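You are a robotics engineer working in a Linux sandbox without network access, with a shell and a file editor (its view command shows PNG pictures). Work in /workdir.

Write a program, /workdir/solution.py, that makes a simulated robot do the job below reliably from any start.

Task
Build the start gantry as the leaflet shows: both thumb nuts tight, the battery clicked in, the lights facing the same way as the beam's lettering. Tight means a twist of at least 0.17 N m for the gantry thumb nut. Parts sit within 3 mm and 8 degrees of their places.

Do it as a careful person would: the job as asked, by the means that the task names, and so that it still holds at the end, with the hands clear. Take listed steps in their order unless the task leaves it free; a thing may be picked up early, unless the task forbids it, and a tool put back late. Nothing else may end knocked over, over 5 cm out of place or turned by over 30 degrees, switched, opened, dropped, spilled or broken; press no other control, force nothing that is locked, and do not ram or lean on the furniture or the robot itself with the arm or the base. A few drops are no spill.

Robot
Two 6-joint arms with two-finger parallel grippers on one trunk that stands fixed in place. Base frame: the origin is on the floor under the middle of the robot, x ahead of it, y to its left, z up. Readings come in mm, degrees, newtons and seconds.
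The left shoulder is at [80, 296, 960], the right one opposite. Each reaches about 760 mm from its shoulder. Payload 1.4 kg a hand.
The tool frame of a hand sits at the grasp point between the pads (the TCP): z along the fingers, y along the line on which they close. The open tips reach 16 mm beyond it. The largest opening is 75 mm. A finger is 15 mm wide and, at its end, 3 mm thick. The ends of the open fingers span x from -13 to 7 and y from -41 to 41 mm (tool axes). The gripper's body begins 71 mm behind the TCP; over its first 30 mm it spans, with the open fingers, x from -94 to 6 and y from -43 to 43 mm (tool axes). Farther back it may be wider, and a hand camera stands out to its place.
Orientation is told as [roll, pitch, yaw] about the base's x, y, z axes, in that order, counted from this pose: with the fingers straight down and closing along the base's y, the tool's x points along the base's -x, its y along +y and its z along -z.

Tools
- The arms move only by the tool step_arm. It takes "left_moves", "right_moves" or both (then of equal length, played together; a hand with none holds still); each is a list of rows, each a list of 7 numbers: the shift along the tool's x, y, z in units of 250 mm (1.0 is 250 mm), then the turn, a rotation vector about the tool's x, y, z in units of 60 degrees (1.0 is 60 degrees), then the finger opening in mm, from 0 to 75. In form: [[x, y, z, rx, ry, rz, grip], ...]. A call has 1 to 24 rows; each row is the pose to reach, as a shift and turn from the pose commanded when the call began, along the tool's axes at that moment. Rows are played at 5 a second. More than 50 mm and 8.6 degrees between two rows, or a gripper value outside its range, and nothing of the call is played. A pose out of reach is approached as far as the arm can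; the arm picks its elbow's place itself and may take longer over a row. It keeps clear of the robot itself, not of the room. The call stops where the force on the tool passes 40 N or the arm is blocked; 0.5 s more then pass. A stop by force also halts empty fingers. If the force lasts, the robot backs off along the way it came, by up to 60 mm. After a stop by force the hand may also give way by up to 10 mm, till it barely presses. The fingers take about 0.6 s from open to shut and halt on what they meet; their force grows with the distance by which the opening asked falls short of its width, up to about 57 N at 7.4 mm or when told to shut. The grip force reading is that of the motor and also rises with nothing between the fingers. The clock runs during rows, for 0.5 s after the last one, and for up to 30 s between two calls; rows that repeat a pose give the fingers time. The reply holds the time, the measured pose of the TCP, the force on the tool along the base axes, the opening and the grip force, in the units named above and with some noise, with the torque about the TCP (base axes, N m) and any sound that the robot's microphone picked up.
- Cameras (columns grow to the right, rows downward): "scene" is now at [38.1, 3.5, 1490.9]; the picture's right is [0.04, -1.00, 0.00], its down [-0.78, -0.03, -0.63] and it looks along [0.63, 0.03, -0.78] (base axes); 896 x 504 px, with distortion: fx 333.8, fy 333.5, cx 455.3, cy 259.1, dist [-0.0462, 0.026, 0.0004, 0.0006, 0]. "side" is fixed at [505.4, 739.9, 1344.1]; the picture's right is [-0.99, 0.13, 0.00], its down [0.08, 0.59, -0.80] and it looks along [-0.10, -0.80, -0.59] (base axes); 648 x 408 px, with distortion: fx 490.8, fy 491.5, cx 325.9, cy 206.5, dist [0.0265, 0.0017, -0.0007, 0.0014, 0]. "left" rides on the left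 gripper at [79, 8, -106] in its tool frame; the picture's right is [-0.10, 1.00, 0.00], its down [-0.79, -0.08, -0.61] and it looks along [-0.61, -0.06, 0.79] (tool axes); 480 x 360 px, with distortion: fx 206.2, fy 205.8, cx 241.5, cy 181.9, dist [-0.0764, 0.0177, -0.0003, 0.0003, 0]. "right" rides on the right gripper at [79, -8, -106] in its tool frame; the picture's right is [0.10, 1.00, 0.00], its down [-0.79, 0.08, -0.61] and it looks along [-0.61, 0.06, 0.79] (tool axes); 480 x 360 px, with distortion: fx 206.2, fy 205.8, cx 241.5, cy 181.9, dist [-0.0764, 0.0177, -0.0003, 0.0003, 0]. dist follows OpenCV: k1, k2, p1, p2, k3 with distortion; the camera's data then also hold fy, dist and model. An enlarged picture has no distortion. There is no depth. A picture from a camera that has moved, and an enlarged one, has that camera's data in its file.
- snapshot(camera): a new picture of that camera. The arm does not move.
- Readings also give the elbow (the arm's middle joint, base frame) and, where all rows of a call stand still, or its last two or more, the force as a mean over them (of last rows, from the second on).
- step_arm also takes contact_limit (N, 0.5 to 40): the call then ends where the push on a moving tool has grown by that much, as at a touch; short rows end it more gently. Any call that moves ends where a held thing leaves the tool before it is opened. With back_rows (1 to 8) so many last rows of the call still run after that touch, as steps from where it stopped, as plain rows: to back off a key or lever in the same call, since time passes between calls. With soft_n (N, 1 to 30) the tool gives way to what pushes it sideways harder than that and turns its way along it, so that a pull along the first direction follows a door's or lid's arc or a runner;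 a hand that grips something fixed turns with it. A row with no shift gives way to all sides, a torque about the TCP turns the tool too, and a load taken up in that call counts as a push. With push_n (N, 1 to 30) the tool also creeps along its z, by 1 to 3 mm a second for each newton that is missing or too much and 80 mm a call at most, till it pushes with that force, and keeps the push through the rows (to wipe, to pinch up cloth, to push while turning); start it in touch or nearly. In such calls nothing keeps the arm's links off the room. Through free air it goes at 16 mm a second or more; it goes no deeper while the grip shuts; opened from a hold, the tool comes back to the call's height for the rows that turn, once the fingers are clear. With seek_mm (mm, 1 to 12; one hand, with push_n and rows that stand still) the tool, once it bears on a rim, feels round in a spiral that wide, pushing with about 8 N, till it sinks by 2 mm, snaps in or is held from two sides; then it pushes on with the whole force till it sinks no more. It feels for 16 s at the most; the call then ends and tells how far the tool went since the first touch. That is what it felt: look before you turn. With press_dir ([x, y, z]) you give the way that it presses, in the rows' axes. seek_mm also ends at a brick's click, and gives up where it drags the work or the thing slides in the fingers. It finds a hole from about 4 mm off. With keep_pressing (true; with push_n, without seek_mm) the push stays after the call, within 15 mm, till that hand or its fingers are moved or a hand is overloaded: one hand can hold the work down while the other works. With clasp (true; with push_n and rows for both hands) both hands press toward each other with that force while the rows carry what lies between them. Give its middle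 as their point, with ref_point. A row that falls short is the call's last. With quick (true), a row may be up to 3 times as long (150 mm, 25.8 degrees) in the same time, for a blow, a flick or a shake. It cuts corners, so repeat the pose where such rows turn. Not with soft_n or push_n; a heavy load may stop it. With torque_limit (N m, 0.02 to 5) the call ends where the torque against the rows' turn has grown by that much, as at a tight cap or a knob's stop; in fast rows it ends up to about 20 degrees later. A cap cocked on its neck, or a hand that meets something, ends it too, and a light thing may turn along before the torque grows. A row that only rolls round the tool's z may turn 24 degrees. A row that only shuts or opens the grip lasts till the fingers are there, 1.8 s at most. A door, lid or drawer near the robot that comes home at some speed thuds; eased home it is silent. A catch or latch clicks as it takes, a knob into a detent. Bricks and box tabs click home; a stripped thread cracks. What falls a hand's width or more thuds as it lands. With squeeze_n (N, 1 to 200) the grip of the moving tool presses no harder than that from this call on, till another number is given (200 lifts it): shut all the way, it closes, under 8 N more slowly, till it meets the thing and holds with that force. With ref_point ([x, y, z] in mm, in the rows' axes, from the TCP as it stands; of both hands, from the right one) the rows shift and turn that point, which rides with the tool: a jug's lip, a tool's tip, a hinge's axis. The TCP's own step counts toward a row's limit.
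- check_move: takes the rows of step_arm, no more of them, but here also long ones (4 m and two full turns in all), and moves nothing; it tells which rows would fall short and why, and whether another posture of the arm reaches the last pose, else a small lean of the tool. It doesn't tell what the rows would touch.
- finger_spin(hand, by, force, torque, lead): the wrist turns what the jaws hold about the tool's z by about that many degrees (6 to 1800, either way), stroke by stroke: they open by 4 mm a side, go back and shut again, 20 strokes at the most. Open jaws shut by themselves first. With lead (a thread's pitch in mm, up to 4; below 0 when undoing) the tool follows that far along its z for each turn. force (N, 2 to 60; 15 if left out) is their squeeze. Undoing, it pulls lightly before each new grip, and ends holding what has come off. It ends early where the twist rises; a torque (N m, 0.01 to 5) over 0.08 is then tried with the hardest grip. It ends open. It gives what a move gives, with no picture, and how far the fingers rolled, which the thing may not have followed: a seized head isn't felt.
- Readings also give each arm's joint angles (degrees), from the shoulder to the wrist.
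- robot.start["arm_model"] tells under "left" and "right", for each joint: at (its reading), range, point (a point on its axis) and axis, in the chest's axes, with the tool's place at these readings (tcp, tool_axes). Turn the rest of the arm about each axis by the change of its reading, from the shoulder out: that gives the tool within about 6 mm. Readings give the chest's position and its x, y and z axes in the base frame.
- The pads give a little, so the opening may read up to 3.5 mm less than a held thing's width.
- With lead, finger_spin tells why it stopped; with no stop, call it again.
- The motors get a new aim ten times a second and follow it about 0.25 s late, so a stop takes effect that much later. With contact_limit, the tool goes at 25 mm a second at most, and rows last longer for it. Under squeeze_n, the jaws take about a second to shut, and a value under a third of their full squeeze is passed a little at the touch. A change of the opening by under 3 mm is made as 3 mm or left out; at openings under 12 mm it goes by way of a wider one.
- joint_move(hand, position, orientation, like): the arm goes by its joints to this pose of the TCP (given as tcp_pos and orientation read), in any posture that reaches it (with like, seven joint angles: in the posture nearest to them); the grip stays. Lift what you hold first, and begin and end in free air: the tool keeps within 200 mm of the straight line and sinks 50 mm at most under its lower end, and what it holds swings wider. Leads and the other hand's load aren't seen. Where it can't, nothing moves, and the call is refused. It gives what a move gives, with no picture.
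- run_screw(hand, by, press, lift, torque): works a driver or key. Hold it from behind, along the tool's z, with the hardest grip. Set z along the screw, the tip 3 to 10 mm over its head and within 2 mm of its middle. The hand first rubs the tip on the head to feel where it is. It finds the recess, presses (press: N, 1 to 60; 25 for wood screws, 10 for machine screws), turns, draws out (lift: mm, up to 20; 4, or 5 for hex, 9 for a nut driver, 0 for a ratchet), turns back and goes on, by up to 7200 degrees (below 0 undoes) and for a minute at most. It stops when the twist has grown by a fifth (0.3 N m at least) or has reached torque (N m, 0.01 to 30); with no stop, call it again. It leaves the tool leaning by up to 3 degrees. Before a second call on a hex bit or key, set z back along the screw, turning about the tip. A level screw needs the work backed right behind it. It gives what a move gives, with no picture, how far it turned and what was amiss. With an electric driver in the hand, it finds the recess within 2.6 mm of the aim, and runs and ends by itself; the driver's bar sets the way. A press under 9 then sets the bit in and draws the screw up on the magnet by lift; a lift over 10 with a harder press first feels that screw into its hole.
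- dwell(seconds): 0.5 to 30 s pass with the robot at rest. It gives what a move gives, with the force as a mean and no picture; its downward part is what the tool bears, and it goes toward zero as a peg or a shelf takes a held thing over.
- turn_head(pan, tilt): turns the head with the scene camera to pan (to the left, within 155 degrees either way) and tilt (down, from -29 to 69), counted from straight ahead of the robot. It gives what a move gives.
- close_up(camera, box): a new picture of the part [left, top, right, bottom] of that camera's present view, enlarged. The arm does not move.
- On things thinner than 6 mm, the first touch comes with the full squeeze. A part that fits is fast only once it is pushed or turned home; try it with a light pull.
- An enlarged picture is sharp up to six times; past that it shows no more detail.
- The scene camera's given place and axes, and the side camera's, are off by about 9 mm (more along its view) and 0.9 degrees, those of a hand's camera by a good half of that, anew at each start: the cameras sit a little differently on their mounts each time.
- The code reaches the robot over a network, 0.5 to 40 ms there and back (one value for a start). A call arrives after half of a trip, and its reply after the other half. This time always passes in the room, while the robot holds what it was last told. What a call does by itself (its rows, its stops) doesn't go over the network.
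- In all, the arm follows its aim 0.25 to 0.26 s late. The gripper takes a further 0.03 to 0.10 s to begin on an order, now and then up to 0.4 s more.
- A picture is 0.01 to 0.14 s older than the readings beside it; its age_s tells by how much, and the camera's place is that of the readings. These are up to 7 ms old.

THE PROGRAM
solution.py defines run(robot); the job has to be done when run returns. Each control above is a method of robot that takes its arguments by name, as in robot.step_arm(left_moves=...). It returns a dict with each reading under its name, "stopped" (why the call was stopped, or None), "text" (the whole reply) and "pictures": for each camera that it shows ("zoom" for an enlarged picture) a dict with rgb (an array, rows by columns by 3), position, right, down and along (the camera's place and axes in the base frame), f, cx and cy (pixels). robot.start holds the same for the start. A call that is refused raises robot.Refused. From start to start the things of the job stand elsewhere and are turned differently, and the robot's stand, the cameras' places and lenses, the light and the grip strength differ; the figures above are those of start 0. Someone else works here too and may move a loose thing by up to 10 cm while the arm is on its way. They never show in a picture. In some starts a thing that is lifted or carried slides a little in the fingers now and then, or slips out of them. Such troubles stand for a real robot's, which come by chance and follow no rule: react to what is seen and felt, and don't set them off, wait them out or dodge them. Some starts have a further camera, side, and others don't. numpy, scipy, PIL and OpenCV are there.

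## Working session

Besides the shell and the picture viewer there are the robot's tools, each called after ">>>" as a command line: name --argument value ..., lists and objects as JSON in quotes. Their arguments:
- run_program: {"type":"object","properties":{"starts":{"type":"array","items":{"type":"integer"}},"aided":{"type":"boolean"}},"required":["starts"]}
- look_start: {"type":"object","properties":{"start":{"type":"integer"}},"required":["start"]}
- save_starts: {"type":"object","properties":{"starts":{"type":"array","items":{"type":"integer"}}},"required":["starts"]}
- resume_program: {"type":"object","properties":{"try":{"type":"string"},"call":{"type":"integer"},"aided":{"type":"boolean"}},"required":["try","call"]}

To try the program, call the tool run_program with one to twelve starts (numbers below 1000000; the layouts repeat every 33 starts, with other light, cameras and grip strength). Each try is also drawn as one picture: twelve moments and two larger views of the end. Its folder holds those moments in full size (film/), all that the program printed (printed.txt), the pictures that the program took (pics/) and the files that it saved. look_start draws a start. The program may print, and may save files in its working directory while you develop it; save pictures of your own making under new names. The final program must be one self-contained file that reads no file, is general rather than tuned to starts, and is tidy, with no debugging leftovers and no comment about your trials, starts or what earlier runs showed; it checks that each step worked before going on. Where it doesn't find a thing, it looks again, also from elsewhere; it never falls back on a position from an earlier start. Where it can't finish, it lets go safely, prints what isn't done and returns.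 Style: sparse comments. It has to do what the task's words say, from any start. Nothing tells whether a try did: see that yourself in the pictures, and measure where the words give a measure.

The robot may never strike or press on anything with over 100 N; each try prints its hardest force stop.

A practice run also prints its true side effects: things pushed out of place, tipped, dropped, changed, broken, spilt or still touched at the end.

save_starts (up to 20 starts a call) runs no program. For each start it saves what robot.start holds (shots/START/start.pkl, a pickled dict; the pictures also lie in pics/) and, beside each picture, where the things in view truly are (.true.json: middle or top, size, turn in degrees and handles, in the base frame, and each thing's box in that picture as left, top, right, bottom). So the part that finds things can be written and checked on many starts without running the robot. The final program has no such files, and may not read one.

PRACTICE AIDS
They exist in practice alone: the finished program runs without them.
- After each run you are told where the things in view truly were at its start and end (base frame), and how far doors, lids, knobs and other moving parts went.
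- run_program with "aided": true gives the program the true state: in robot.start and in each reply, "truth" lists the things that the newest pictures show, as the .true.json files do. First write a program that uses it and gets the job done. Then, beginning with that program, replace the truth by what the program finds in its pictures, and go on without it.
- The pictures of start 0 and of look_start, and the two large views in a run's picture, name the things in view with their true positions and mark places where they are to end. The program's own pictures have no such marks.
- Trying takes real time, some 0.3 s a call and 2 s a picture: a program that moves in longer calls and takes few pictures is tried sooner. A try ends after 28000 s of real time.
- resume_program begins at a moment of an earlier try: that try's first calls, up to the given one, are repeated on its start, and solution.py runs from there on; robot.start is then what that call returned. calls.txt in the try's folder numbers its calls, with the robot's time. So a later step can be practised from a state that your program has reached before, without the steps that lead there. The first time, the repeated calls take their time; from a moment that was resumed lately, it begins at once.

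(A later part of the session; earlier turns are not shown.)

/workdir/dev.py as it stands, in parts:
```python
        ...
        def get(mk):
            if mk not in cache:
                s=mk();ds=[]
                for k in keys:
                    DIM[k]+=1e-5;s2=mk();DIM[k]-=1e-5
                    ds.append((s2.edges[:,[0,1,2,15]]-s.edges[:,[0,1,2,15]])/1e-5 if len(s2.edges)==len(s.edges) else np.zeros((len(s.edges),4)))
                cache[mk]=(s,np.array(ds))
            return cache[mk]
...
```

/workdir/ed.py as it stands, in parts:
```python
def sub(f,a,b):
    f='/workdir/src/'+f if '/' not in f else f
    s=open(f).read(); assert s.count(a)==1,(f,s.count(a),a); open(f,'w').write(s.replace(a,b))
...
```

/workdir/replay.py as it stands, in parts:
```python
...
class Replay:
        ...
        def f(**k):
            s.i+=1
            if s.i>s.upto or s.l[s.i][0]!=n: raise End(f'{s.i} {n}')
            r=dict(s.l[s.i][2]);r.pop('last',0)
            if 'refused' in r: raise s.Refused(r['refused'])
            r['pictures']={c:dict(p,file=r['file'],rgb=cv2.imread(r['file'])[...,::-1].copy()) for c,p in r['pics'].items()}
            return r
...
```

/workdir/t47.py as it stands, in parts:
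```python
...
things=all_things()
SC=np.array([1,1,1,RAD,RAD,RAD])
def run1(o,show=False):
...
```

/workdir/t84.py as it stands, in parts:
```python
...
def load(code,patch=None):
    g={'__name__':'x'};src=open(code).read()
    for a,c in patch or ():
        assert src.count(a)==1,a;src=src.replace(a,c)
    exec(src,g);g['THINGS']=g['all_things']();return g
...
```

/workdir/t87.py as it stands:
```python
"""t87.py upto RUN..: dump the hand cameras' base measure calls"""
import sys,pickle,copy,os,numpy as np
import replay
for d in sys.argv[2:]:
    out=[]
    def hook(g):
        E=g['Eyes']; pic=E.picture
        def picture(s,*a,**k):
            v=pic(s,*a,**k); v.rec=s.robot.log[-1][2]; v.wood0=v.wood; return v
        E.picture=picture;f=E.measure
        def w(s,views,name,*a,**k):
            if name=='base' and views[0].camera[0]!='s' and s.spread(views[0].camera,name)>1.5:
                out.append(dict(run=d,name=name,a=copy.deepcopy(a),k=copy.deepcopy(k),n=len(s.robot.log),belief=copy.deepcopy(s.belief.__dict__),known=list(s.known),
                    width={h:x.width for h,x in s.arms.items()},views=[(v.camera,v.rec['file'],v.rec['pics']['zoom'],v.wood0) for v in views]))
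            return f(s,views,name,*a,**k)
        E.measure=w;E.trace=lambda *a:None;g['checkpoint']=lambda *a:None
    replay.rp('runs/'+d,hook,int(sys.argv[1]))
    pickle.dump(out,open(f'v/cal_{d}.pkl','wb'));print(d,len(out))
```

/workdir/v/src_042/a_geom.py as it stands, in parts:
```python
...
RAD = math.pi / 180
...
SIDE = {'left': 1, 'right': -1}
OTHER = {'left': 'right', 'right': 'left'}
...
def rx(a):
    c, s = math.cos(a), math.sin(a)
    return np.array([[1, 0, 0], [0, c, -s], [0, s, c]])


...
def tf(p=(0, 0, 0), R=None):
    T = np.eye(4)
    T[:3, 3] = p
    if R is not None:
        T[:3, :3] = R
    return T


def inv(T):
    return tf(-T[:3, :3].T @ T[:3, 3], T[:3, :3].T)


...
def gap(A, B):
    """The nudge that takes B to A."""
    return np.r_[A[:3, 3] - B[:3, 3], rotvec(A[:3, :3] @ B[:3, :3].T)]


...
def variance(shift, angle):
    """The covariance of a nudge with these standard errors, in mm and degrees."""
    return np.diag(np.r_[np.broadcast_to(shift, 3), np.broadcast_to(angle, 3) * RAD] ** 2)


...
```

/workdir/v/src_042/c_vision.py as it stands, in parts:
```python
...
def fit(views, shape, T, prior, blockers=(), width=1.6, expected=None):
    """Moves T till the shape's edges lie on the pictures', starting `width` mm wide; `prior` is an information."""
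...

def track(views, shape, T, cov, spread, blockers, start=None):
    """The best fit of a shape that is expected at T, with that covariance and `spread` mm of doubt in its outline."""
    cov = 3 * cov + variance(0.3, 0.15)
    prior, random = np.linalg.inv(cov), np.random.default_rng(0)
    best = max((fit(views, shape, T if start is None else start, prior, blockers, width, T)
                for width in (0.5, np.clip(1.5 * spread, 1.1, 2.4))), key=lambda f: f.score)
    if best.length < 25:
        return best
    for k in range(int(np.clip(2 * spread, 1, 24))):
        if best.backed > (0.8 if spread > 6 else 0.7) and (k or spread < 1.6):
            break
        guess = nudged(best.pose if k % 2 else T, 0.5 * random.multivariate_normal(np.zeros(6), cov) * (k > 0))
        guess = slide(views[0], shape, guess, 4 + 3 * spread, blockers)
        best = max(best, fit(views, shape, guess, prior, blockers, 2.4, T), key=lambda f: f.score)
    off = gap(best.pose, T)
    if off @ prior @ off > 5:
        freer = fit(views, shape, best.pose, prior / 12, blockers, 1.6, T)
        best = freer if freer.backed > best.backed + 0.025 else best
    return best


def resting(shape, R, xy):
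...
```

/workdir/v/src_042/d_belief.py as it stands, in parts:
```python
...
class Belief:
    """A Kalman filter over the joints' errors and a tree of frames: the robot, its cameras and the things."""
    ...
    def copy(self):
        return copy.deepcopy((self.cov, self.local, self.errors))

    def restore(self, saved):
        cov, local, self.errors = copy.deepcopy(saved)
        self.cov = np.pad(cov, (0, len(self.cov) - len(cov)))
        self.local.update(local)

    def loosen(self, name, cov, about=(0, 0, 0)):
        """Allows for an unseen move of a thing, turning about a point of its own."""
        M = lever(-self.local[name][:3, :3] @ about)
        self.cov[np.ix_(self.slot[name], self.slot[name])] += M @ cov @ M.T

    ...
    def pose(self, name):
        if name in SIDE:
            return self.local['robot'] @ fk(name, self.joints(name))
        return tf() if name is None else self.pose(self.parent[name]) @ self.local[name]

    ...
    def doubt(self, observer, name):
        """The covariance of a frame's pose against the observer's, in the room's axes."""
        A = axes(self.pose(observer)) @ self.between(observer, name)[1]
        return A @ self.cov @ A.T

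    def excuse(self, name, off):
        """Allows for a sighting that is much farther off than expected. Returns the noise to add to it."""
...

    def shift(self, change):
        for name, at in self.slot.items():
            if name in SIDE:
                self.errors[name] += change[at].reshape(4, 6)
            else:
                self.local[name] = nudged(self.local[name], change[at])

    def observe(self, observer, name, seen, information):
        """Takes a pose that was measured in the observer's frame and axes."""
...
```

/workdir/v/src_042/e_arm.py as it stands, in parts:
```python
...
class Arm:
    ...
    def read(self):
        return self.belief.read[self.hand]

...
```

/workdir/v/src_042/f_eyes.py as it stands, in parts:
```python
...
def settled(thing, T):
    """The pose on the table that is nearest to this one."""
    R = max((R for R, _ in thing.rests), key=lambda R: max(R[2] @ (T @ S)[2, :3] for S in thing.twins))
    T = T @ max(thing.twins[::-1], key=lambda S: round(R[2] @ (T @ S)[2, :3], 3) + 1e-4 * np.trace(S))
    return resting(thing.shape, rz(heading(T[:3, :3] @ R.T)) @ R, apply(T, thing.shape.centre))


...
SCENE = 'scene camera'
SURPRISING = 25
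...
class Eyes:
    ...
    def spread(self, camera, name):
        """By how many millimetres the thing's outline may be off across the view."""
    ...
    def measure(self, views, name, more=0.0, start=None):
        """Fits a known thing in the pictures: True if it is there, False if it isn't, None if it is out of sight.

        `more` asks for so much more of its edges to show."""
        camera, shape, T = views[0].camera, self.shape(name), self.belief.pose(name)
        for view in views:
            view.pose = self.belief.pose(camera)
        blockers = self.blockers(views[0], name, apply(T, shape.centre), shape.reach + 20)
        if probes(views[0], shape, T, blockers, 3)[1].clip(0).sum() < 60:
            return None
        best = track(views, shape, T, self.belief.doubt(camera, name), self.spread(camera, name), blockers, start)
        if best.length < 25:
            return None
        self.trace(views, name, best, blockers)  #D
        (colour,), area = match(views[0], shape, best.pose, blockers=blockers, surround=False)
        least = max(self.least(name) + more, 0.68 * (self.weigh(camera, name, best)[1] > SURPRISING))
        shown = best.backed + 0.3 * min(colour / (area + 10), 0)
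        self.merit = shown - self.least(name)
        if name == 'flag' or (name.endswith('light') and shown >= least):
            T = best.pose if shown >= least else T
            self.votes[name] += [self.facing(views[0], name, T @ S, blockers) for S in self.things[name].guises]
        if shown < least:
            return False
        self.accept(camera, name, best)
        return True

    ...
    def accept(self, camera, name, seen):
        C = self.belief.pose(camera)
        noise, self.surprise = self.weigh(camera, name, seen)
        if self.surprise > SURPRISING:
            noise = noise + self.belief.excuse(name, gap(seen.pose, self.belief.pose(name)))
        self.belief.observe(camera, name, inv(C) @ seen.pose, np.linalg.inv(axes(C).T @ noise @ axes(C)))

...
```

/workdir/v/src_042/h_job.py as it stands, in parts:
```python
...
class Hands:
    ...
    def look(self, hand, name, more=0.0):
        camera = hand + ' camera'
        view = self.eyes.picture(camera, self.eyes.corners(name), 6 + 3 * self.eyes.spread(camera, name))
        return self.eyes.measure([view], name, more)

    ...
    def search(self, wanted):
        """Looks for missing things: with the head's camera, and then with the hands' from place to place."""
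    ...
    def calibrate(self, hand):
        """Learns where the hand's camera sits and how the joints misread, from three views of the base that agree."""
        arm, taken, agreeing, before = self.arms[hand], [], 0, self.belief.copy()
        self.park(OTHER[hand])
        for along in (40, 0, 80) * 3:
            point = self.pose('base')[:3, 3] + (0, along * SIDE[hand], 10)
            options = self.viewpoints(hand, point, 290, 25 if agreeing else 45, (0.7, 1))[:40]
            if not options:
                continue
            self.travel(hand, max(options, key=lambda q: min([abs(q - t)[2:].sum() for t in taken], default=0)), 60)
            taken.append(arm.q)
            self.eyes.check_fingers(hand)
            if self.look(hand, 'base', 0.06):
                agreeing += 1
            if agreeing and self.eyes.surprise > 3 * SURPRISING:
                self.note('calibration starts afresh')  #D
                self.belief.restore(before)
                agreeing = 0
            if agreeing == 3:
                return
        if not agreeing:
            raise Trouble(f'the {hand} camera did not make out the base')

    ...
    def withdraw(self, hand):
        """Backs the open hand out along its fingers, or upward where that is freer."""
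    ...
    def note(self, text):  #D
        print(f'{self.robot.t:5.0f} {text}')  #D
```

```bash
cd /workdir; sed -n 205,302p src/i_build.py; sed -n 415,442p src/h_job.py
```

```text
                    self.note(f'leaving {name} {later and later.cost}')  #D
                    waiting.remove(name)

    def transfer(self, name, move):
        """Picks a part up, and takes it to the move's stop if there is one."""
        arm, height = self.arms[move.hand], 28 + (self.seats[name].entry if self.belief.parent[name] else 0)
        self.pick(name, move)
        self.placed.pop(name, None)
        self.fast.discard(name)
        arm.line(raised(arm.pose, height), speed=10)
        self.check_hold(move.hand, name)
        if self.eyes.misturned(name) is not None:
            raise Changed(f'the {name} faces another way')
        if move.stop is not None and on_beam(move.stop):
            hole = min(self.holes(name), key=lambda S: abs(self.pose('beam') @ S - move.stop).sum())
            self.insert(name, move.hand, hole)
        elif move.stop is not None:
            self.put_down(name, move.hand, move.stop)

    def carry_base(self):
        """Takes the base to the site, with a hand at the top of each rod."""
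        start, rod = self.pose('base'), rod_thing()
        for height in CARRY_HEIGHTS:
            sweep = self.sweep(self.site, height)
            if all(self.elbow_room(name, T[None], sweep, False)[0] > 9 for name, T in self.layout('base', 'leaflet')):
                break
        grasps, worlds = Grasps(rod), self.worlds(self.layout('base'))
        for hand in SIDE:
            self.park(hand)
        for hand, side in SIDE.items():
            twins = tf((ROD_X * side, 0, 0)) @ rod.twins
            cost = sum(grasps.table(worlds[hand], T @ twins, rise=height + 5) for T in (start, self.site))
            cost += grasps.costs + 3 * np.maximum((start @ twins[:, None] @ grasps.poses)[..., 1, 2] * side, 0)
            if np.isinf(cost.min()):
                raise Trouble(f'the {hand} hand finds no hold on the base')
            twin, grasp = np.unravel_index(cost.argmin(), cost.shape)
            self.approach(hand, 'base', twins[twin] @ grasps.poses[grasp], 22)
        for hand in SIDE:
            self.shut(hand, 'base', 6)
        start = self.pose('base')
        holds, weight = {hand: inv(start) @ arm.pose for hand, arm in self.arms.items()}, dict.fromkeys(SIDE, 4.0)

        def go(a, b, speed):
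            n = math.ceil(max(np.linalg.norm(gap(b, a) * (1, 1, 1, 0, 0, 150)) / speed, 1))
            poses = np.array([nudged(a, gap(b, a) * (k + 1) / n) for k in range(n)])
            play({arm: arm.commands(arm.path(poses @ holds[hand]), weight[hand]) for hand, arm in self.arms.items()})
            sag = {hand: (b @ holds[hand] - arm.pose)[2, 3] for hand, arm in self.arms.items()}
            self.note(f'carry sag {sag} weight {weight} off {gap(self.arms["left"].pose, b @ holds["left"]) / SC}')  #D
            if min(arm.width for arm in self.arms.values()) < 3:
                raise Trouble('the base has slipped')
            return sag

        try:
            here = start
            for k in range(4):
                sag = go(here, raised(start, height + k), 5)
                here = raised(start, height + k)
                if max(sag.values()) < 4:
                    break
                weight = {hand: np.clip(weight[hand] + sag[hand] / 3.5, 0, 10) for hand in SIDE}
            go(here, raised(self.site, height), 14)
            go(raised(self.site, height), raised(self.site, -3), 4)
        finally:
            self.set_base_down(holds)

    def set_base_down(self, holds):
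        for force in (3, 5, 0):
            play({arm: ([arm.read + arm.strain(-force * EZ)] * 3, None) for arm in self.arms.values()})
        poses = [arm.pose @ inv(holds[hand]) for hand, arm in self.arms.items()]
        rods = [apply(T, (ROD_X * side, 0, ROD_TOP)) for T, side in zip(poses, SIDE.values())]
        along = rods[0] - rods[1]
        self.belief.put('base', None, tf(np.r_[np.mean(rods, axis=0)[:2], TABLE], rz(math.atan2(along[1], along[0]))),
                        variance((3, 3, 0.3), (0.2, 0.2, 1.2)))
        for arm in self.arms.values():
            arm.fingers(22)
        for hand in SIDE:
            self.withdraw(hand)
            self.look(hand, 'base')
        self.note(f'base off site {gap(self.pose("base"), self.site) / SC}')  #D

    def perched(self):
        T = self.pose('base')
        return T[2, 3] > TABLE + 4 and T[2, 2] < math.cos(1.7 * RAD)

    def check_footing(self):
        """Looks from both sides whether the base stands flat; if not, another site has to be found."""
        flat = self.belief.copy()
        self.belief.loosen('base', variance((3, 3, 6), (3, 3, 1)))
        for hand in SIDE:
            self.look(hand, 'base')
        self.note(f'footing {self.pose("base")[2, 3] - TABLE:.1f} {math.acos(self.pose("base")[2, 2]) / RAD:.1f}')  #D
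        if self.perched():
            self.site = None
            for name in self.near([('base', self.pose('base'))], 60) + ['rack'] * ('rack' in self.eyes.known):
                self.lose(name)
            raise Changed('the base has come down on something')
        self.belief.restore(flat)

        self.shoved[name] += 1
        self.lose(name)
        if force:
            arm.sink(12, 16 * EZ)
        arm.send(*arm.commands(arm.path([tf(shift * k / 10) @ arm.pose for k in range(1, 11)]), -force))
        arm.line(raised(arm.pose, 30))
        self.withdraw(hand)
        self.search([name])
        return True

    def recover(self):
        """Gets both hands clear after a mishap; what is still held stays in the hand."""
        for hand, arm in self.arms.items():
            name = self.held(hand)
            arm.relax()
            if name and arm.width < 8:
                self.lose(name)
            if not self.held(hand):
                if arm.grip == 0:
                    arm.fingers(arm.width + OPENING)
                if self.world(hand).clearance(arm.q[None], arm.width)[0] < 10:
                    self.withdraw(hand)
        if 'base' in self.eyes.known:
            self.belief.loosen('base', variance((3, 3, 0), (0, 0, 1)))
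            self.survey()

    def note(self, text):  #D
        print(f'{self.robot.t:5.0f} {text}')  #D
```

```bash
cd /workdir; cat > p1.py <<'E'
from ed import *
sub('d_belief.py','''    def shift(self, change):''','''    def distrust(self, hand, angle):
        """Allows for joints that misread by about so much more than was thought, at this pose or at all."""
        at = self.slot[hand]
        self.cov[at, at] += (angle * np.outer((0.6, 0, 0, 0.7), (0.4, 0.6, 0.8, 1, 1, 1))).ravel() ** 2

    def shift(self, change):''')
sub('f_eyes.py','''            noise = noise + self.belief.excuse(name, gap(seen.pose, self.belief.pose(name)))
''','''            off, hand, holder = gap(seen.pose, self.belief.pose(name)), camera.split()[0], self.belief.parent.get(name)
            unexplained = self.belief.excuse(name, off)
            if name == 'base' and hand in SIDE and seen.length > 900:
                self.belief.distrust(hand, max(np.linalg.norm(off[3:5]), abs(off[2]) / 400))
            else:
                noise = noise + unexplained
            if holder in SIDE and hand == OTHER[holder]:
                self.belief.distrust(holder, min(np.linalg.norm(off[:3]), 10) / 400)
''')
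sub('f_eyes.py','''        best = track(views, shape, T, self.belief.doubt(camera, name), self.spread(camera, name), blockers, start)
''','''        spread = self.spread(camera, name)
        bare_rods = name == 'base' and camera != SCENE and self.belief.parent.get('beam') != 'base'
        best = track(views, shape, T, self.belief.doubt(camera, name), spread, blockers, start,
                     (-3, 0, 3) if bare_rods and spread > 1.5 else ())
''')
sub('c_vision.py','''def track(views, shape, T, cov, spread, blockers, start=None):
    """The best fit of a shape that is expected at T, with that covariance and `spread` mm of doubt in its outline."""
''','''def track(views, shape, T, cov, spread, blockers, start=None, rolls=()):
    """The best fit of a shape that is expected at T, with that covariance and `spread` mm of doubt in its outline.

    The fit is also tried rolled about the shape's x by each of `rolls` degrees, in case thin tall parts were missed."""
''')
sub('c_vision.py','''        best = freer if freer.backed > best.backed + 0.025 else best
    return best
''','''        best = freer if freer.backed > best.backed + 0.025 else best
    rolled = [fit(views, shape, best.pose @ tf(R=rx(roll * RAD)), prior / 12, blockers, 4, T) for roll in rolls]
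    return max([best] + [f for f in rolled if f.backed > best.backed + 0.008], key=lambda f: f.score)
''')
sub('h_job.py','''self.eyes.surprise > 3 * SURPRISING:''','''self.eyes.surprise > SURPRISING * len(taken) / 2:''')
sub('i_build.py','''            self.withdraw(hand)
            self.look(hand, 'base')
        self.note(f'base off site {gap(self.pose("base"), self.site) / SC}')  #D
''','''            self.withdraw(hand)
''')
sub('i_build.py','''        flat = self.belief.copy()
        self.belief.loosen('base', variance((3, 3, 6), (3, 3, 1)))
''','''        self.belief.loosen('base', variance((0, 0, 5), (2, 2, 0)))
''')
sub('i_build.py','''        self.belief.restore(flat)
''','''        flat = settled(self.things['base'], self.pose('base'))
        self.belief.observe(None, 'base', flat, np.linalg.inv(variance((1e3, 1e3, 0.3), (0.2, 0.2, 1e3))))
        self.note(f'base off site {gap(self.pose("base"), self.site) / SC}')  #D
''')
E
python3 p1.py; cat > t91.py <<'E'
"""first looks after the base is set down: flat prior against a loose one"""
from t47 import *
import glob
np.set_printoptions(precision=1,suppress=True,linewidth=200)
for fn in sorted(glob.glob('v/cal_*.pkl'))[int(sys.argv[1])::2]:
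    O=pickle.load(open(fn,'rb'));log=open('runs/'+O[0]['run']+'/log.txt').read()
    import re;m=re.search(r'\[(\d+)\] base off site',log)
    if not m: continue
    n=int(m[1])
    for o in O:
        if not n-6<=o['n']<=n: continue
        o['fn']='measure';f,off,r,v,bl=run1(o)
        b=Belief();b.__dict__.update(copy.deepcopy(o['belief']));b.loosen('base',variance((0,0,5),(2,2,0)));o['belief']=b.__dict__
        f2,off2,r2,v,bl=run1(o)
        print(o['run'],o['n'],v.camera[:5],f'L{f.length:.0f} b{f.backed:.2f}',off,r,f'| b{f2.backed:.2f}',off2-off,r2,flush=True)
E
export OMP_NUM_THREADS=1; (RP=/workdir/v/rp1 python3 t87.py 120 040_start229 | tail -1); python3 t91.py 0 > v/a.txt & python3 t91.py 1 > v/b.txt; wait; cat v/a.txt v/b.txt | sort
```

```text
040_start229 8
037_start143 115 left  L2383 b0.87 [ 0.3 -2.5 -0.1 -0.4  0.6  0.3] True | b0.87 [-0. -0. -0. -0.  0. -0.] True
037_start143 117 right L2514 b0.80 [-1.2 -2.8 -5.9 -0.6 -1.2  0.4] True | b0.80 [ 0.  0. -0. -0. -0. -0.] True
038_start176 117 left  L2529 b0.86 [17.1 13.9 -0.7 -0.1 -0.2  8.3] True | b0.86 [ 0. -0. -0. -0.  0. -0.] True
038_start176 119 right L2538 b0.83 [-0.4  2.   0.1  0.2  0.3  0.5] True | b0.83 [-0. -0.  0. -0.  0. -0.] True
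038_start177 145 left  L2538 b0.84 [13.3  8.6 -1.5 -0.3  0.5  7. ] True | b0.85 [-0.2  0.2  0.3  0.1  0.1  0. ] True
040_start200 176 left  L2418 b0.82 [-2.4  0.1 -3.1 -0.1  1.6 -0.1] True | b0.82 [-0.  -0.  -0.  -0.   0.1 -0. ] True
040_start200 178 right L2498 b0.83 [-1.3  1.   1.1  0.3 -0.4  0.4] True | b0.83 [ 0.  0. -0.  0. -0.  0.] True
040_start208 144 left  L2411 b0.87 [-0.7  2.4 -1.9  0.2  0.2 -0.2] True | b0.87 [ 0. -0. -0. -0. -0. -0.] True
040_start208 146 right L2492 b0.85 [ 0.5 -0.1  0.9  0.3  0.5  0.3] True | b0.85 [-0.1 -0.   0.1 -0.   0.1 -0. ] True
040_start229 87 left  L2254 b0.82 [-5.2 -5.5  8.1 -3.2 -0.4  2.2] True | b0.82 [ 0.1 -0.2 -0.1 -0.2 -0.1 -0. ] True
040_start229 89 right L2472 b0.81 [ 0.7  0.7  7.2 -3.  -0.7  0.3] True | b0.82 [-0.4 -0.5  0.7 -0.2  0.1 -0.1] True
042_start250 144 left  L1591 b0.87 [-3.9  1.4  0.3 -0.2  0.5  1.4] True | b0.87 [-0.  -0.  -0.  -0.   0.1 -0. ] True
042_start250 146 right L2197 b0.81 [ 3.8 -0.2  2.6 -0.1 -1.6  0.1] True | b0.80 [ 0.   0.  -0.   0.  -0.1  0. ] True
042_start253 115 left  L1961 b0.84 [ 1.3  1.9 -0.6 -0.4  0.7  0.6] True | b0.84 [-0.  -0.  -0.  -0.   0.1 -0. ] True
042_start253 117 right L2415 b0.80 [-1.  -1.9 -4.4 -0.2 -1.8  0.2] True | b0.80 [ 0.1  0.  -0.1  0.  -0.1  0. ] True
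042_start254 164 left  L2417 b0.83 [ 1.8 -0.7  0.5 -0.2  0.2  0.3] True | b0.83 [-0.  0.  0.  0.  0.  0.] True
042_start254 166 right L2012 b0.87 [-2.   1.7  3.3  0.3  0.3 -0. ] True | b0.87 [-0.1 -0.1  0.1 -0.   0.1 -0. ] True
042_start256 82 left  L1787 b0.86 [ 0.1 -1.4 -0.3 -0.4  0.4 -0.2] True | b0.86 [-0.   0.   0.  -0.   0.1 -0. ] True
042_start257 146 left  L2427 b0.86 [-1.7  2.2 -0.4  0.2  0.5  0.2] True | b0.86 [-0.  0.  0.  0.  0. -0.] True
042_start258 116 left  L2376 b0.84 [ 0.1 -0.8 -1.3 -0.1  0.2 -0.3] True | b0.84 [ 0. -0. -0. -0.  0. -0.] True
042_start259 119 left  L2398 b0.85 [ 1.5  0.4 -0.3 -0.   0.3 -0.2] True | b0.85 [ 0.  -0.  -0.1 -0.  -0.  -0. ] True
042_start261 148 left  L2308 b0.84 [2.  0.2 0.8 0.  0.4 0. ] True | b0.84 [-0.1  0.1  0.1  0.   0.   0. ] True
042_start262 87 left  L2422 b0.80 [ 0.3  0.4 -1.4  0.   0.2 -0. ] True | b0.81 [ 0. -0. -0. -0.  0. -0.] True
042_start262 89 right L2475 b0.81 [0.9 0.9 0.  0.2 0.  0.2] True | b0.81 [ 0.  0. -0.  0.  0.  0.] True
```

```bash
cd /workdir; ls; ls v | tail -30; wc -l src/*; diff -r src v/src_042 | head -300
```

```text
all25.sh
br.sh
build.py
cap.py
ck.py
ckj.py
cmp.py
dev.py
dump.py
ed.py
exp
k0.py
ld.py
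lg.sh
lint.py
mock.py
mont.py
mt.py
p1.py
pics
replay.py
runs
setd.py
shots
solution.py
src
st.py
start0
t1.py
t10.py
t11.py
t12.py
t13.py
t14.py
t15.py
t16.py
t17.py
t18.py
t19.py
t2.py
t20.py
t21.py
t22.py
t23.py
t24.py
t25.py
t26.py
t27.py
t28.py
t29.py
t3.py
t30.py
t31.py
t32.py
t33.py
t34.py
t35.py
t36.py
t37.py
t38.py
t39.py
t4.py
t40.py
t41.py
t42.py
t43.py
t44.py
t45.py
t46.py
t47.py
t48.py
t49.py
t5.py
t50.py
t51.py
t52.py
t53.py
t54.py
t55.py
t56.py
t57.py
t58.py
t59.py
t6.py
t60.py
t61.py
t62.py
t63.py
t64.py
t65.py
t66.py
t67.py
t68.py
t69.py
t7.py
t70.py
t71.py
t72.py
t73.py
t74.py
t75.py
t76.py
t8.py
t80.py
t81.py
t82.py
t83.py
t84.py
t85.py
t86.py
t87.py
t88.py
t89.py
t9.py
t90.py
t91.py
v
set_037_start163_tower86.pkl
set_038_start196_flag0.pkl
set_038_start196_flag1156.pkl
set_038_start196_flag1231.pkl
set_040_start229_0.pkl
solution_024.py
src_024
src_025
src_026
src_027
src_029
src_030
src_031
src_034
src_035
src_036
src_037
src_038
src_039
src_041
src_042
survey.pkl
t8.txt
taps.pkl
tw_a.pkl
tw_b.pkl
tw_c.pkl
tw_d.pkl
x1.txt
x2.txt
   211 src/a_geom.py
   282 src/b_shapes.py
   290 src/c_vision.py
   154 src/d_belief.py
   231 src/e_arm.py
   451 src/f_eyes.py
   321 src/g_plan.py
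   442 src/h_job.py
   711 src/i_build.py
  3093 total
diff -r src/c_vision.py v/src_042/c_vision.py
242,245c242,243
< def track(views, shape, T, cov, spread, blockers, start=None, rolls=()):
<     """The best fit of a shape that is expected at T, with that covariance and `spread` mm of doubt in its outline.
< 
<     The fit is also tried rolled about the shape's x by each of `rolls` degrees, in case thin tall parts were missed."""
---
> def track(views, shape, T, cov, spread, blockers, start=None):
>     """The best fit of a shape that is expected at T, with that covariance and `spread` mm of doubt in its outline."""
262,263c260
<     rolled = [fit(views, shape, best.pose @ tf(R=rx(roll * RAD)), prior / 12, blockers, 4, T) for roll in rolls]
<     return max([best] + [f for f in rolled if f.backed > best.backed + 0.008], key=lambda f: f.score)
---
>     return best
diff -r src/d_belief.py v/src_042/d_belief.py
117,121d116
<     def distrust(self, hand, angle):
<         """Allows for joints that misread by about so much more than was thought, at this pose or at all."""
<         at = self.slot[hand]
<         self.cov[at, at] += (angle * np.outer((0.6, 0, 0, 0.7), (0.4, 0.6, 0.8, 1, 1, 1))).ravel() ** 2
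< 
diff -r src/f_eyes.py v/src_042/f_eyes.py
177,180c177
<         spread = self.spread(camera, name)
<         bare_rods = name == 'base' and camera != SCENE and self.belief.parent.get('beam') != 'base'
<         best = track(views, shape, T, self.belief.doubt(camera, name), spread, blockers, start,
<                      (-3, 0, 3) if bare_rods and spread > 1.5 else ())
---
>         best = track(views, shape, T, self.belief.doubt(camera, name), self.spread(camera, name), blockers, start)
269,276c266
<             off, hand, holder = gap(seen.pose, self.belief.pose(name)), camera.split()[0], self.belief.parent.get(name)
<             unexplained = self.belief.excuse(name, off)
<             if name == 'base' and hand in SIDE and seen.length > 900:
<                 self.belief.distrust(hand, max(np.linalg.norm(off[3:5]), abs(off[2]) / 400))
<             else:
<                 noise = noise + unexplained
<             if holder in SIDE and hand == OTHER[holder]:
<                 self.belief.distrust(holder, min(np.linalg.norm(off[:3]), 10) / 400)
---
>             noise = noise + self.belief.excuse(name, gap(seen.pose, self.belief.pose(name)))
diff -r src/h_job.py v/src_042/h_job.py
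178c178
<             if agreeing and self.eyes.surprise > SURPRISING * len(taken) / 2:
---
>             if agreeing and self.eyes.surprise > 3 * SURPRISING:
diff -r src/i_build.py v/src_042/i_build.py
281a282,283
>             self.look(hand, 'base')
>         self.note(f'base off site {gap(self.pose("base"), self.site) / SC}')  #D
289c291,292
<         self.belief.loosen('base', variance((0, 0, 5), (2, 2, 0)))
---
>         flat = self.belief.copy()
>         self.belief.loosen('base', variance((3, 3, 6), (3, 3, 1)))
298,300c301
<         flat = settled(self.things['base'], self.pose('base'))
<         self.belief.observe(None, 'base', flat, np.linalg.inv(variance((1e3, 1e3, 0.3), (0.2, 0.2, 1e3))))
<         self.note(f'base off site {gap(self.pose("base"), self.site) / SC}')  #D
---
>         self.belief.restore(flat)
```

```bash
cd /workdir; cat all25.sh; cat build.py; cat exp/e11.py; cat lg.sh; cat br.sh
```

```text
#!/bin/bash
# all25.sh [suffix]: offline run of all layouts
export OMP_NUM_THREADS=1 OPENBLAS_NUM_THREADS=1
timeout 570 python3 t25.py $(for s in $(seq 0 2 32); do echo $s$1; done) > v/a.txt 2>&1 &
timeout 570 python3 t25.py $(for s in $(seq 1 2 32); do echo $s$1; done) > v/b.txt 2>&1; wait
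cat v/a.txt v/b.txt | sort -n | sed -E 's/no way was found to bring the/noway/g; s/ to its place//g; s/TROUBLE/T/g' > v/c.txt
grep ' ok .*\[\]' v/c.txt | awk '{printf "%s(%s,%ss) ",$1,$4,$6}'; echo; grep -v ' ok .*\[\]' v/c.txt | cut -c1-260
import sys,re,glob,json,os
"""build.py [extra files]: dev build. build.py final: the tidy program."""
src=''.join(open(f).read() for f in sorted(glob.glob('/workdir/src/*.py')))
src=re.sub(r"D\('\w+', *(-?[\w.]+)\)",r'\1',src)
if sys.argv[1:]==['final']:
    src=''.join(l for l in src.splitlines(True) if not l.rstrip().endswith('#D'))
else:
    src+=open('/workdir/exp/devtools.py').read()+''.join(open(f).read() for f in sys.argv[1:])
open('/workdir/solution.py','w').write(src);compile(src,'solution.py','exec');print(src.count('\n'),'lines')

_run, _Builder = run, Builder
class TimeUp(BaseException): pass
_add = Log.add
def _capped(s, n, k, r):
    _add(s, n, k, r)
    if s.t > 2700: raise TimeUp
Log.add = _capped
def run(robot):
    r = Log(robot); t0 = time.process_time()
    try: _run(r)
    except TimeUp: print('TIME CAP')
    except Exception: print(traceback.format_exc()[-600:])
    r.save(); print('t', round(r.t), 'cpu', round(time.process_time() - t0))
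#!/bin/bash
# lg.sh RUN START [a]: notes of a run (a = with vision lines)
f=runs/$1_start$2/log.txt; [ -f $f ] || { echo "no $f"; exit; }
if [ -z "$3" ]; then grep -v '^      f' $f; else cat $f; fi | sed -E 's/ +/ /g; s/\[ /[/g; s/([0-9]\.[0-9])[0-9]+/\1/g' | cut -c1-150
#!/bin/bash
# br.sh RUN: brief of each start: troubles, sounds, stops, last line
for d in runs/$1_start*; do s=${d##*start}; echo "## $s: $(./lg.sh $1 $s | grep -E 'TROUBLE|SAYS|REFUSED|afresh|shove|gone' | sed -E 's/^ ?([0-9]+) \[[0-9]+\]/\1/; s/TROUBLE the/T/; s/does not lie as expected/unexp/' | cut -c1-${2:-70} | head -${3:-14} | tr '\n' '|')"; done
```

```bash
cd /workdir; python3 build.py exp/e11.py; sed -i 's/timeout 570/timeout 540/g' all25.sh; time ./all25.sh | grep -v clicked
```

```text
3166 lines
1(13,30s) 2(14,13s) 4(15,27s) 5(14,40s) 6(16,25s) 7(12,16s) 8(14,16s) 9(12,13s) 10(13,19s) 11(16,28s) 12(15,23s) 13(14,13s) 14(15,22s) 15(16,24s) 16(13,14s) 17(11,7s) 18(14,17s) 19(14,21s) 20(12,12s) 21(15,25s) 22(13,16s) 23(15,22s) 25(13,20s) 26(13,16s) 27(14,17s) 28(13,11s) 29(12,11s) 30(13,19s) 31(15,21s) 32(14,26s) 
0 ok picks 16 cpu 20 ['leaving battery None', 'shove battery L 12 t55 by [-42 73 0 ] 4']
3 ok picks 16 cpu 14 ['leaving nut 2 None', 'shove nut 2 L 21 t55 by [-38 22 0 ] 4']
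24 ok picks 18 cpu 24 ['leaving beam None', 'leaving nut 1 None', 'shove beam L 5 t45 by [-80 46 0 ] 3', 'shove nut 1 L 6 t62 by [-80 46 0 ] 3']
real	5m23.574s
user	10m14.788s
sys	0m9.081s
```

```bash
cd /workdir; rm -rf v/src_043; cp -r src v/src_043; python3 build.py final; python3 lint.py; awk 'length>120' solution.py; grep -n '#' solution.py | cut -c1-170; grep -n "print(\|open(\|import " solution.py
```

```text
3054 lines
used once: []
attrs never read: []
methods never called: []
self attrs undefined: set()
21:# ---------------------------------------------------------------- frames
115:# ---------------------------------------------------------------- arm kinematics
213:# ---------------------------------------------------------------- the parts' shapes
495:# ---------------------------------------------------------------- pictures
660:    if (kind == TEAL).any():  # glare washes the battery's stripes out
782:# ---------------------------------------------------------------- what is believed about the arms and the parts
784:# Per joint: zero error, give under load, play in the gears, and what is left over at each pose.
936:# ---------------------------------------------------------------- moving the arms
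938:# By joint, backward and forward: how far it trails its command, and the least one-row pulse that moves it.
945:CHOICES = np.array(list(itertools.product((0, 1), repeat=6))[1:32], bool)  # the first joint is too jerky to pulse
1167:# ---------------------------------------------------------------- the things
1249:# ---------------------------------------------------------------- looking
1615:# ---------------------------------------------------------------- room to move
1811:# ---------------------------------------------------------------- grasps
1935:# ---------------------------------------------------------------- handling
2370:# ---------------------------------------------------------------- building
2372:# A part's parent, the poses that fill its place there, how high above them it begins to enter and by which points,
2373:# below which height it has entered, and its play once it sits.
2462:    # ------------------------------------------------------------ a place to build on
2685:    # ------------------------------------------------------------ fitting the parts
2943:    # ------------------------------------------------------------ making parts fast
3017:    # ------------------------------------------------------------ the whole job
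2:import collections
3:import contextlib
4:import copy
5:import functools
6:import itertools
7:import math
9:import cv2
10:import numpy as np
11:from scipy.spatial.distance import cdist
12:from scipy.spatial.transform import Rotation
2434:                print(f'Trying again: {trouble}.')
2865:            print(f'The {name} clicked in.')
2969:            print(f'The {name} stood a twist of {min(torques[-2:]):.2f} N m.')
3052:            print(f'Could not go on: {trouble}.')
3054:    print(f'Not done: {", ".join(left)}.' if left else 'The gantry is built.')
```

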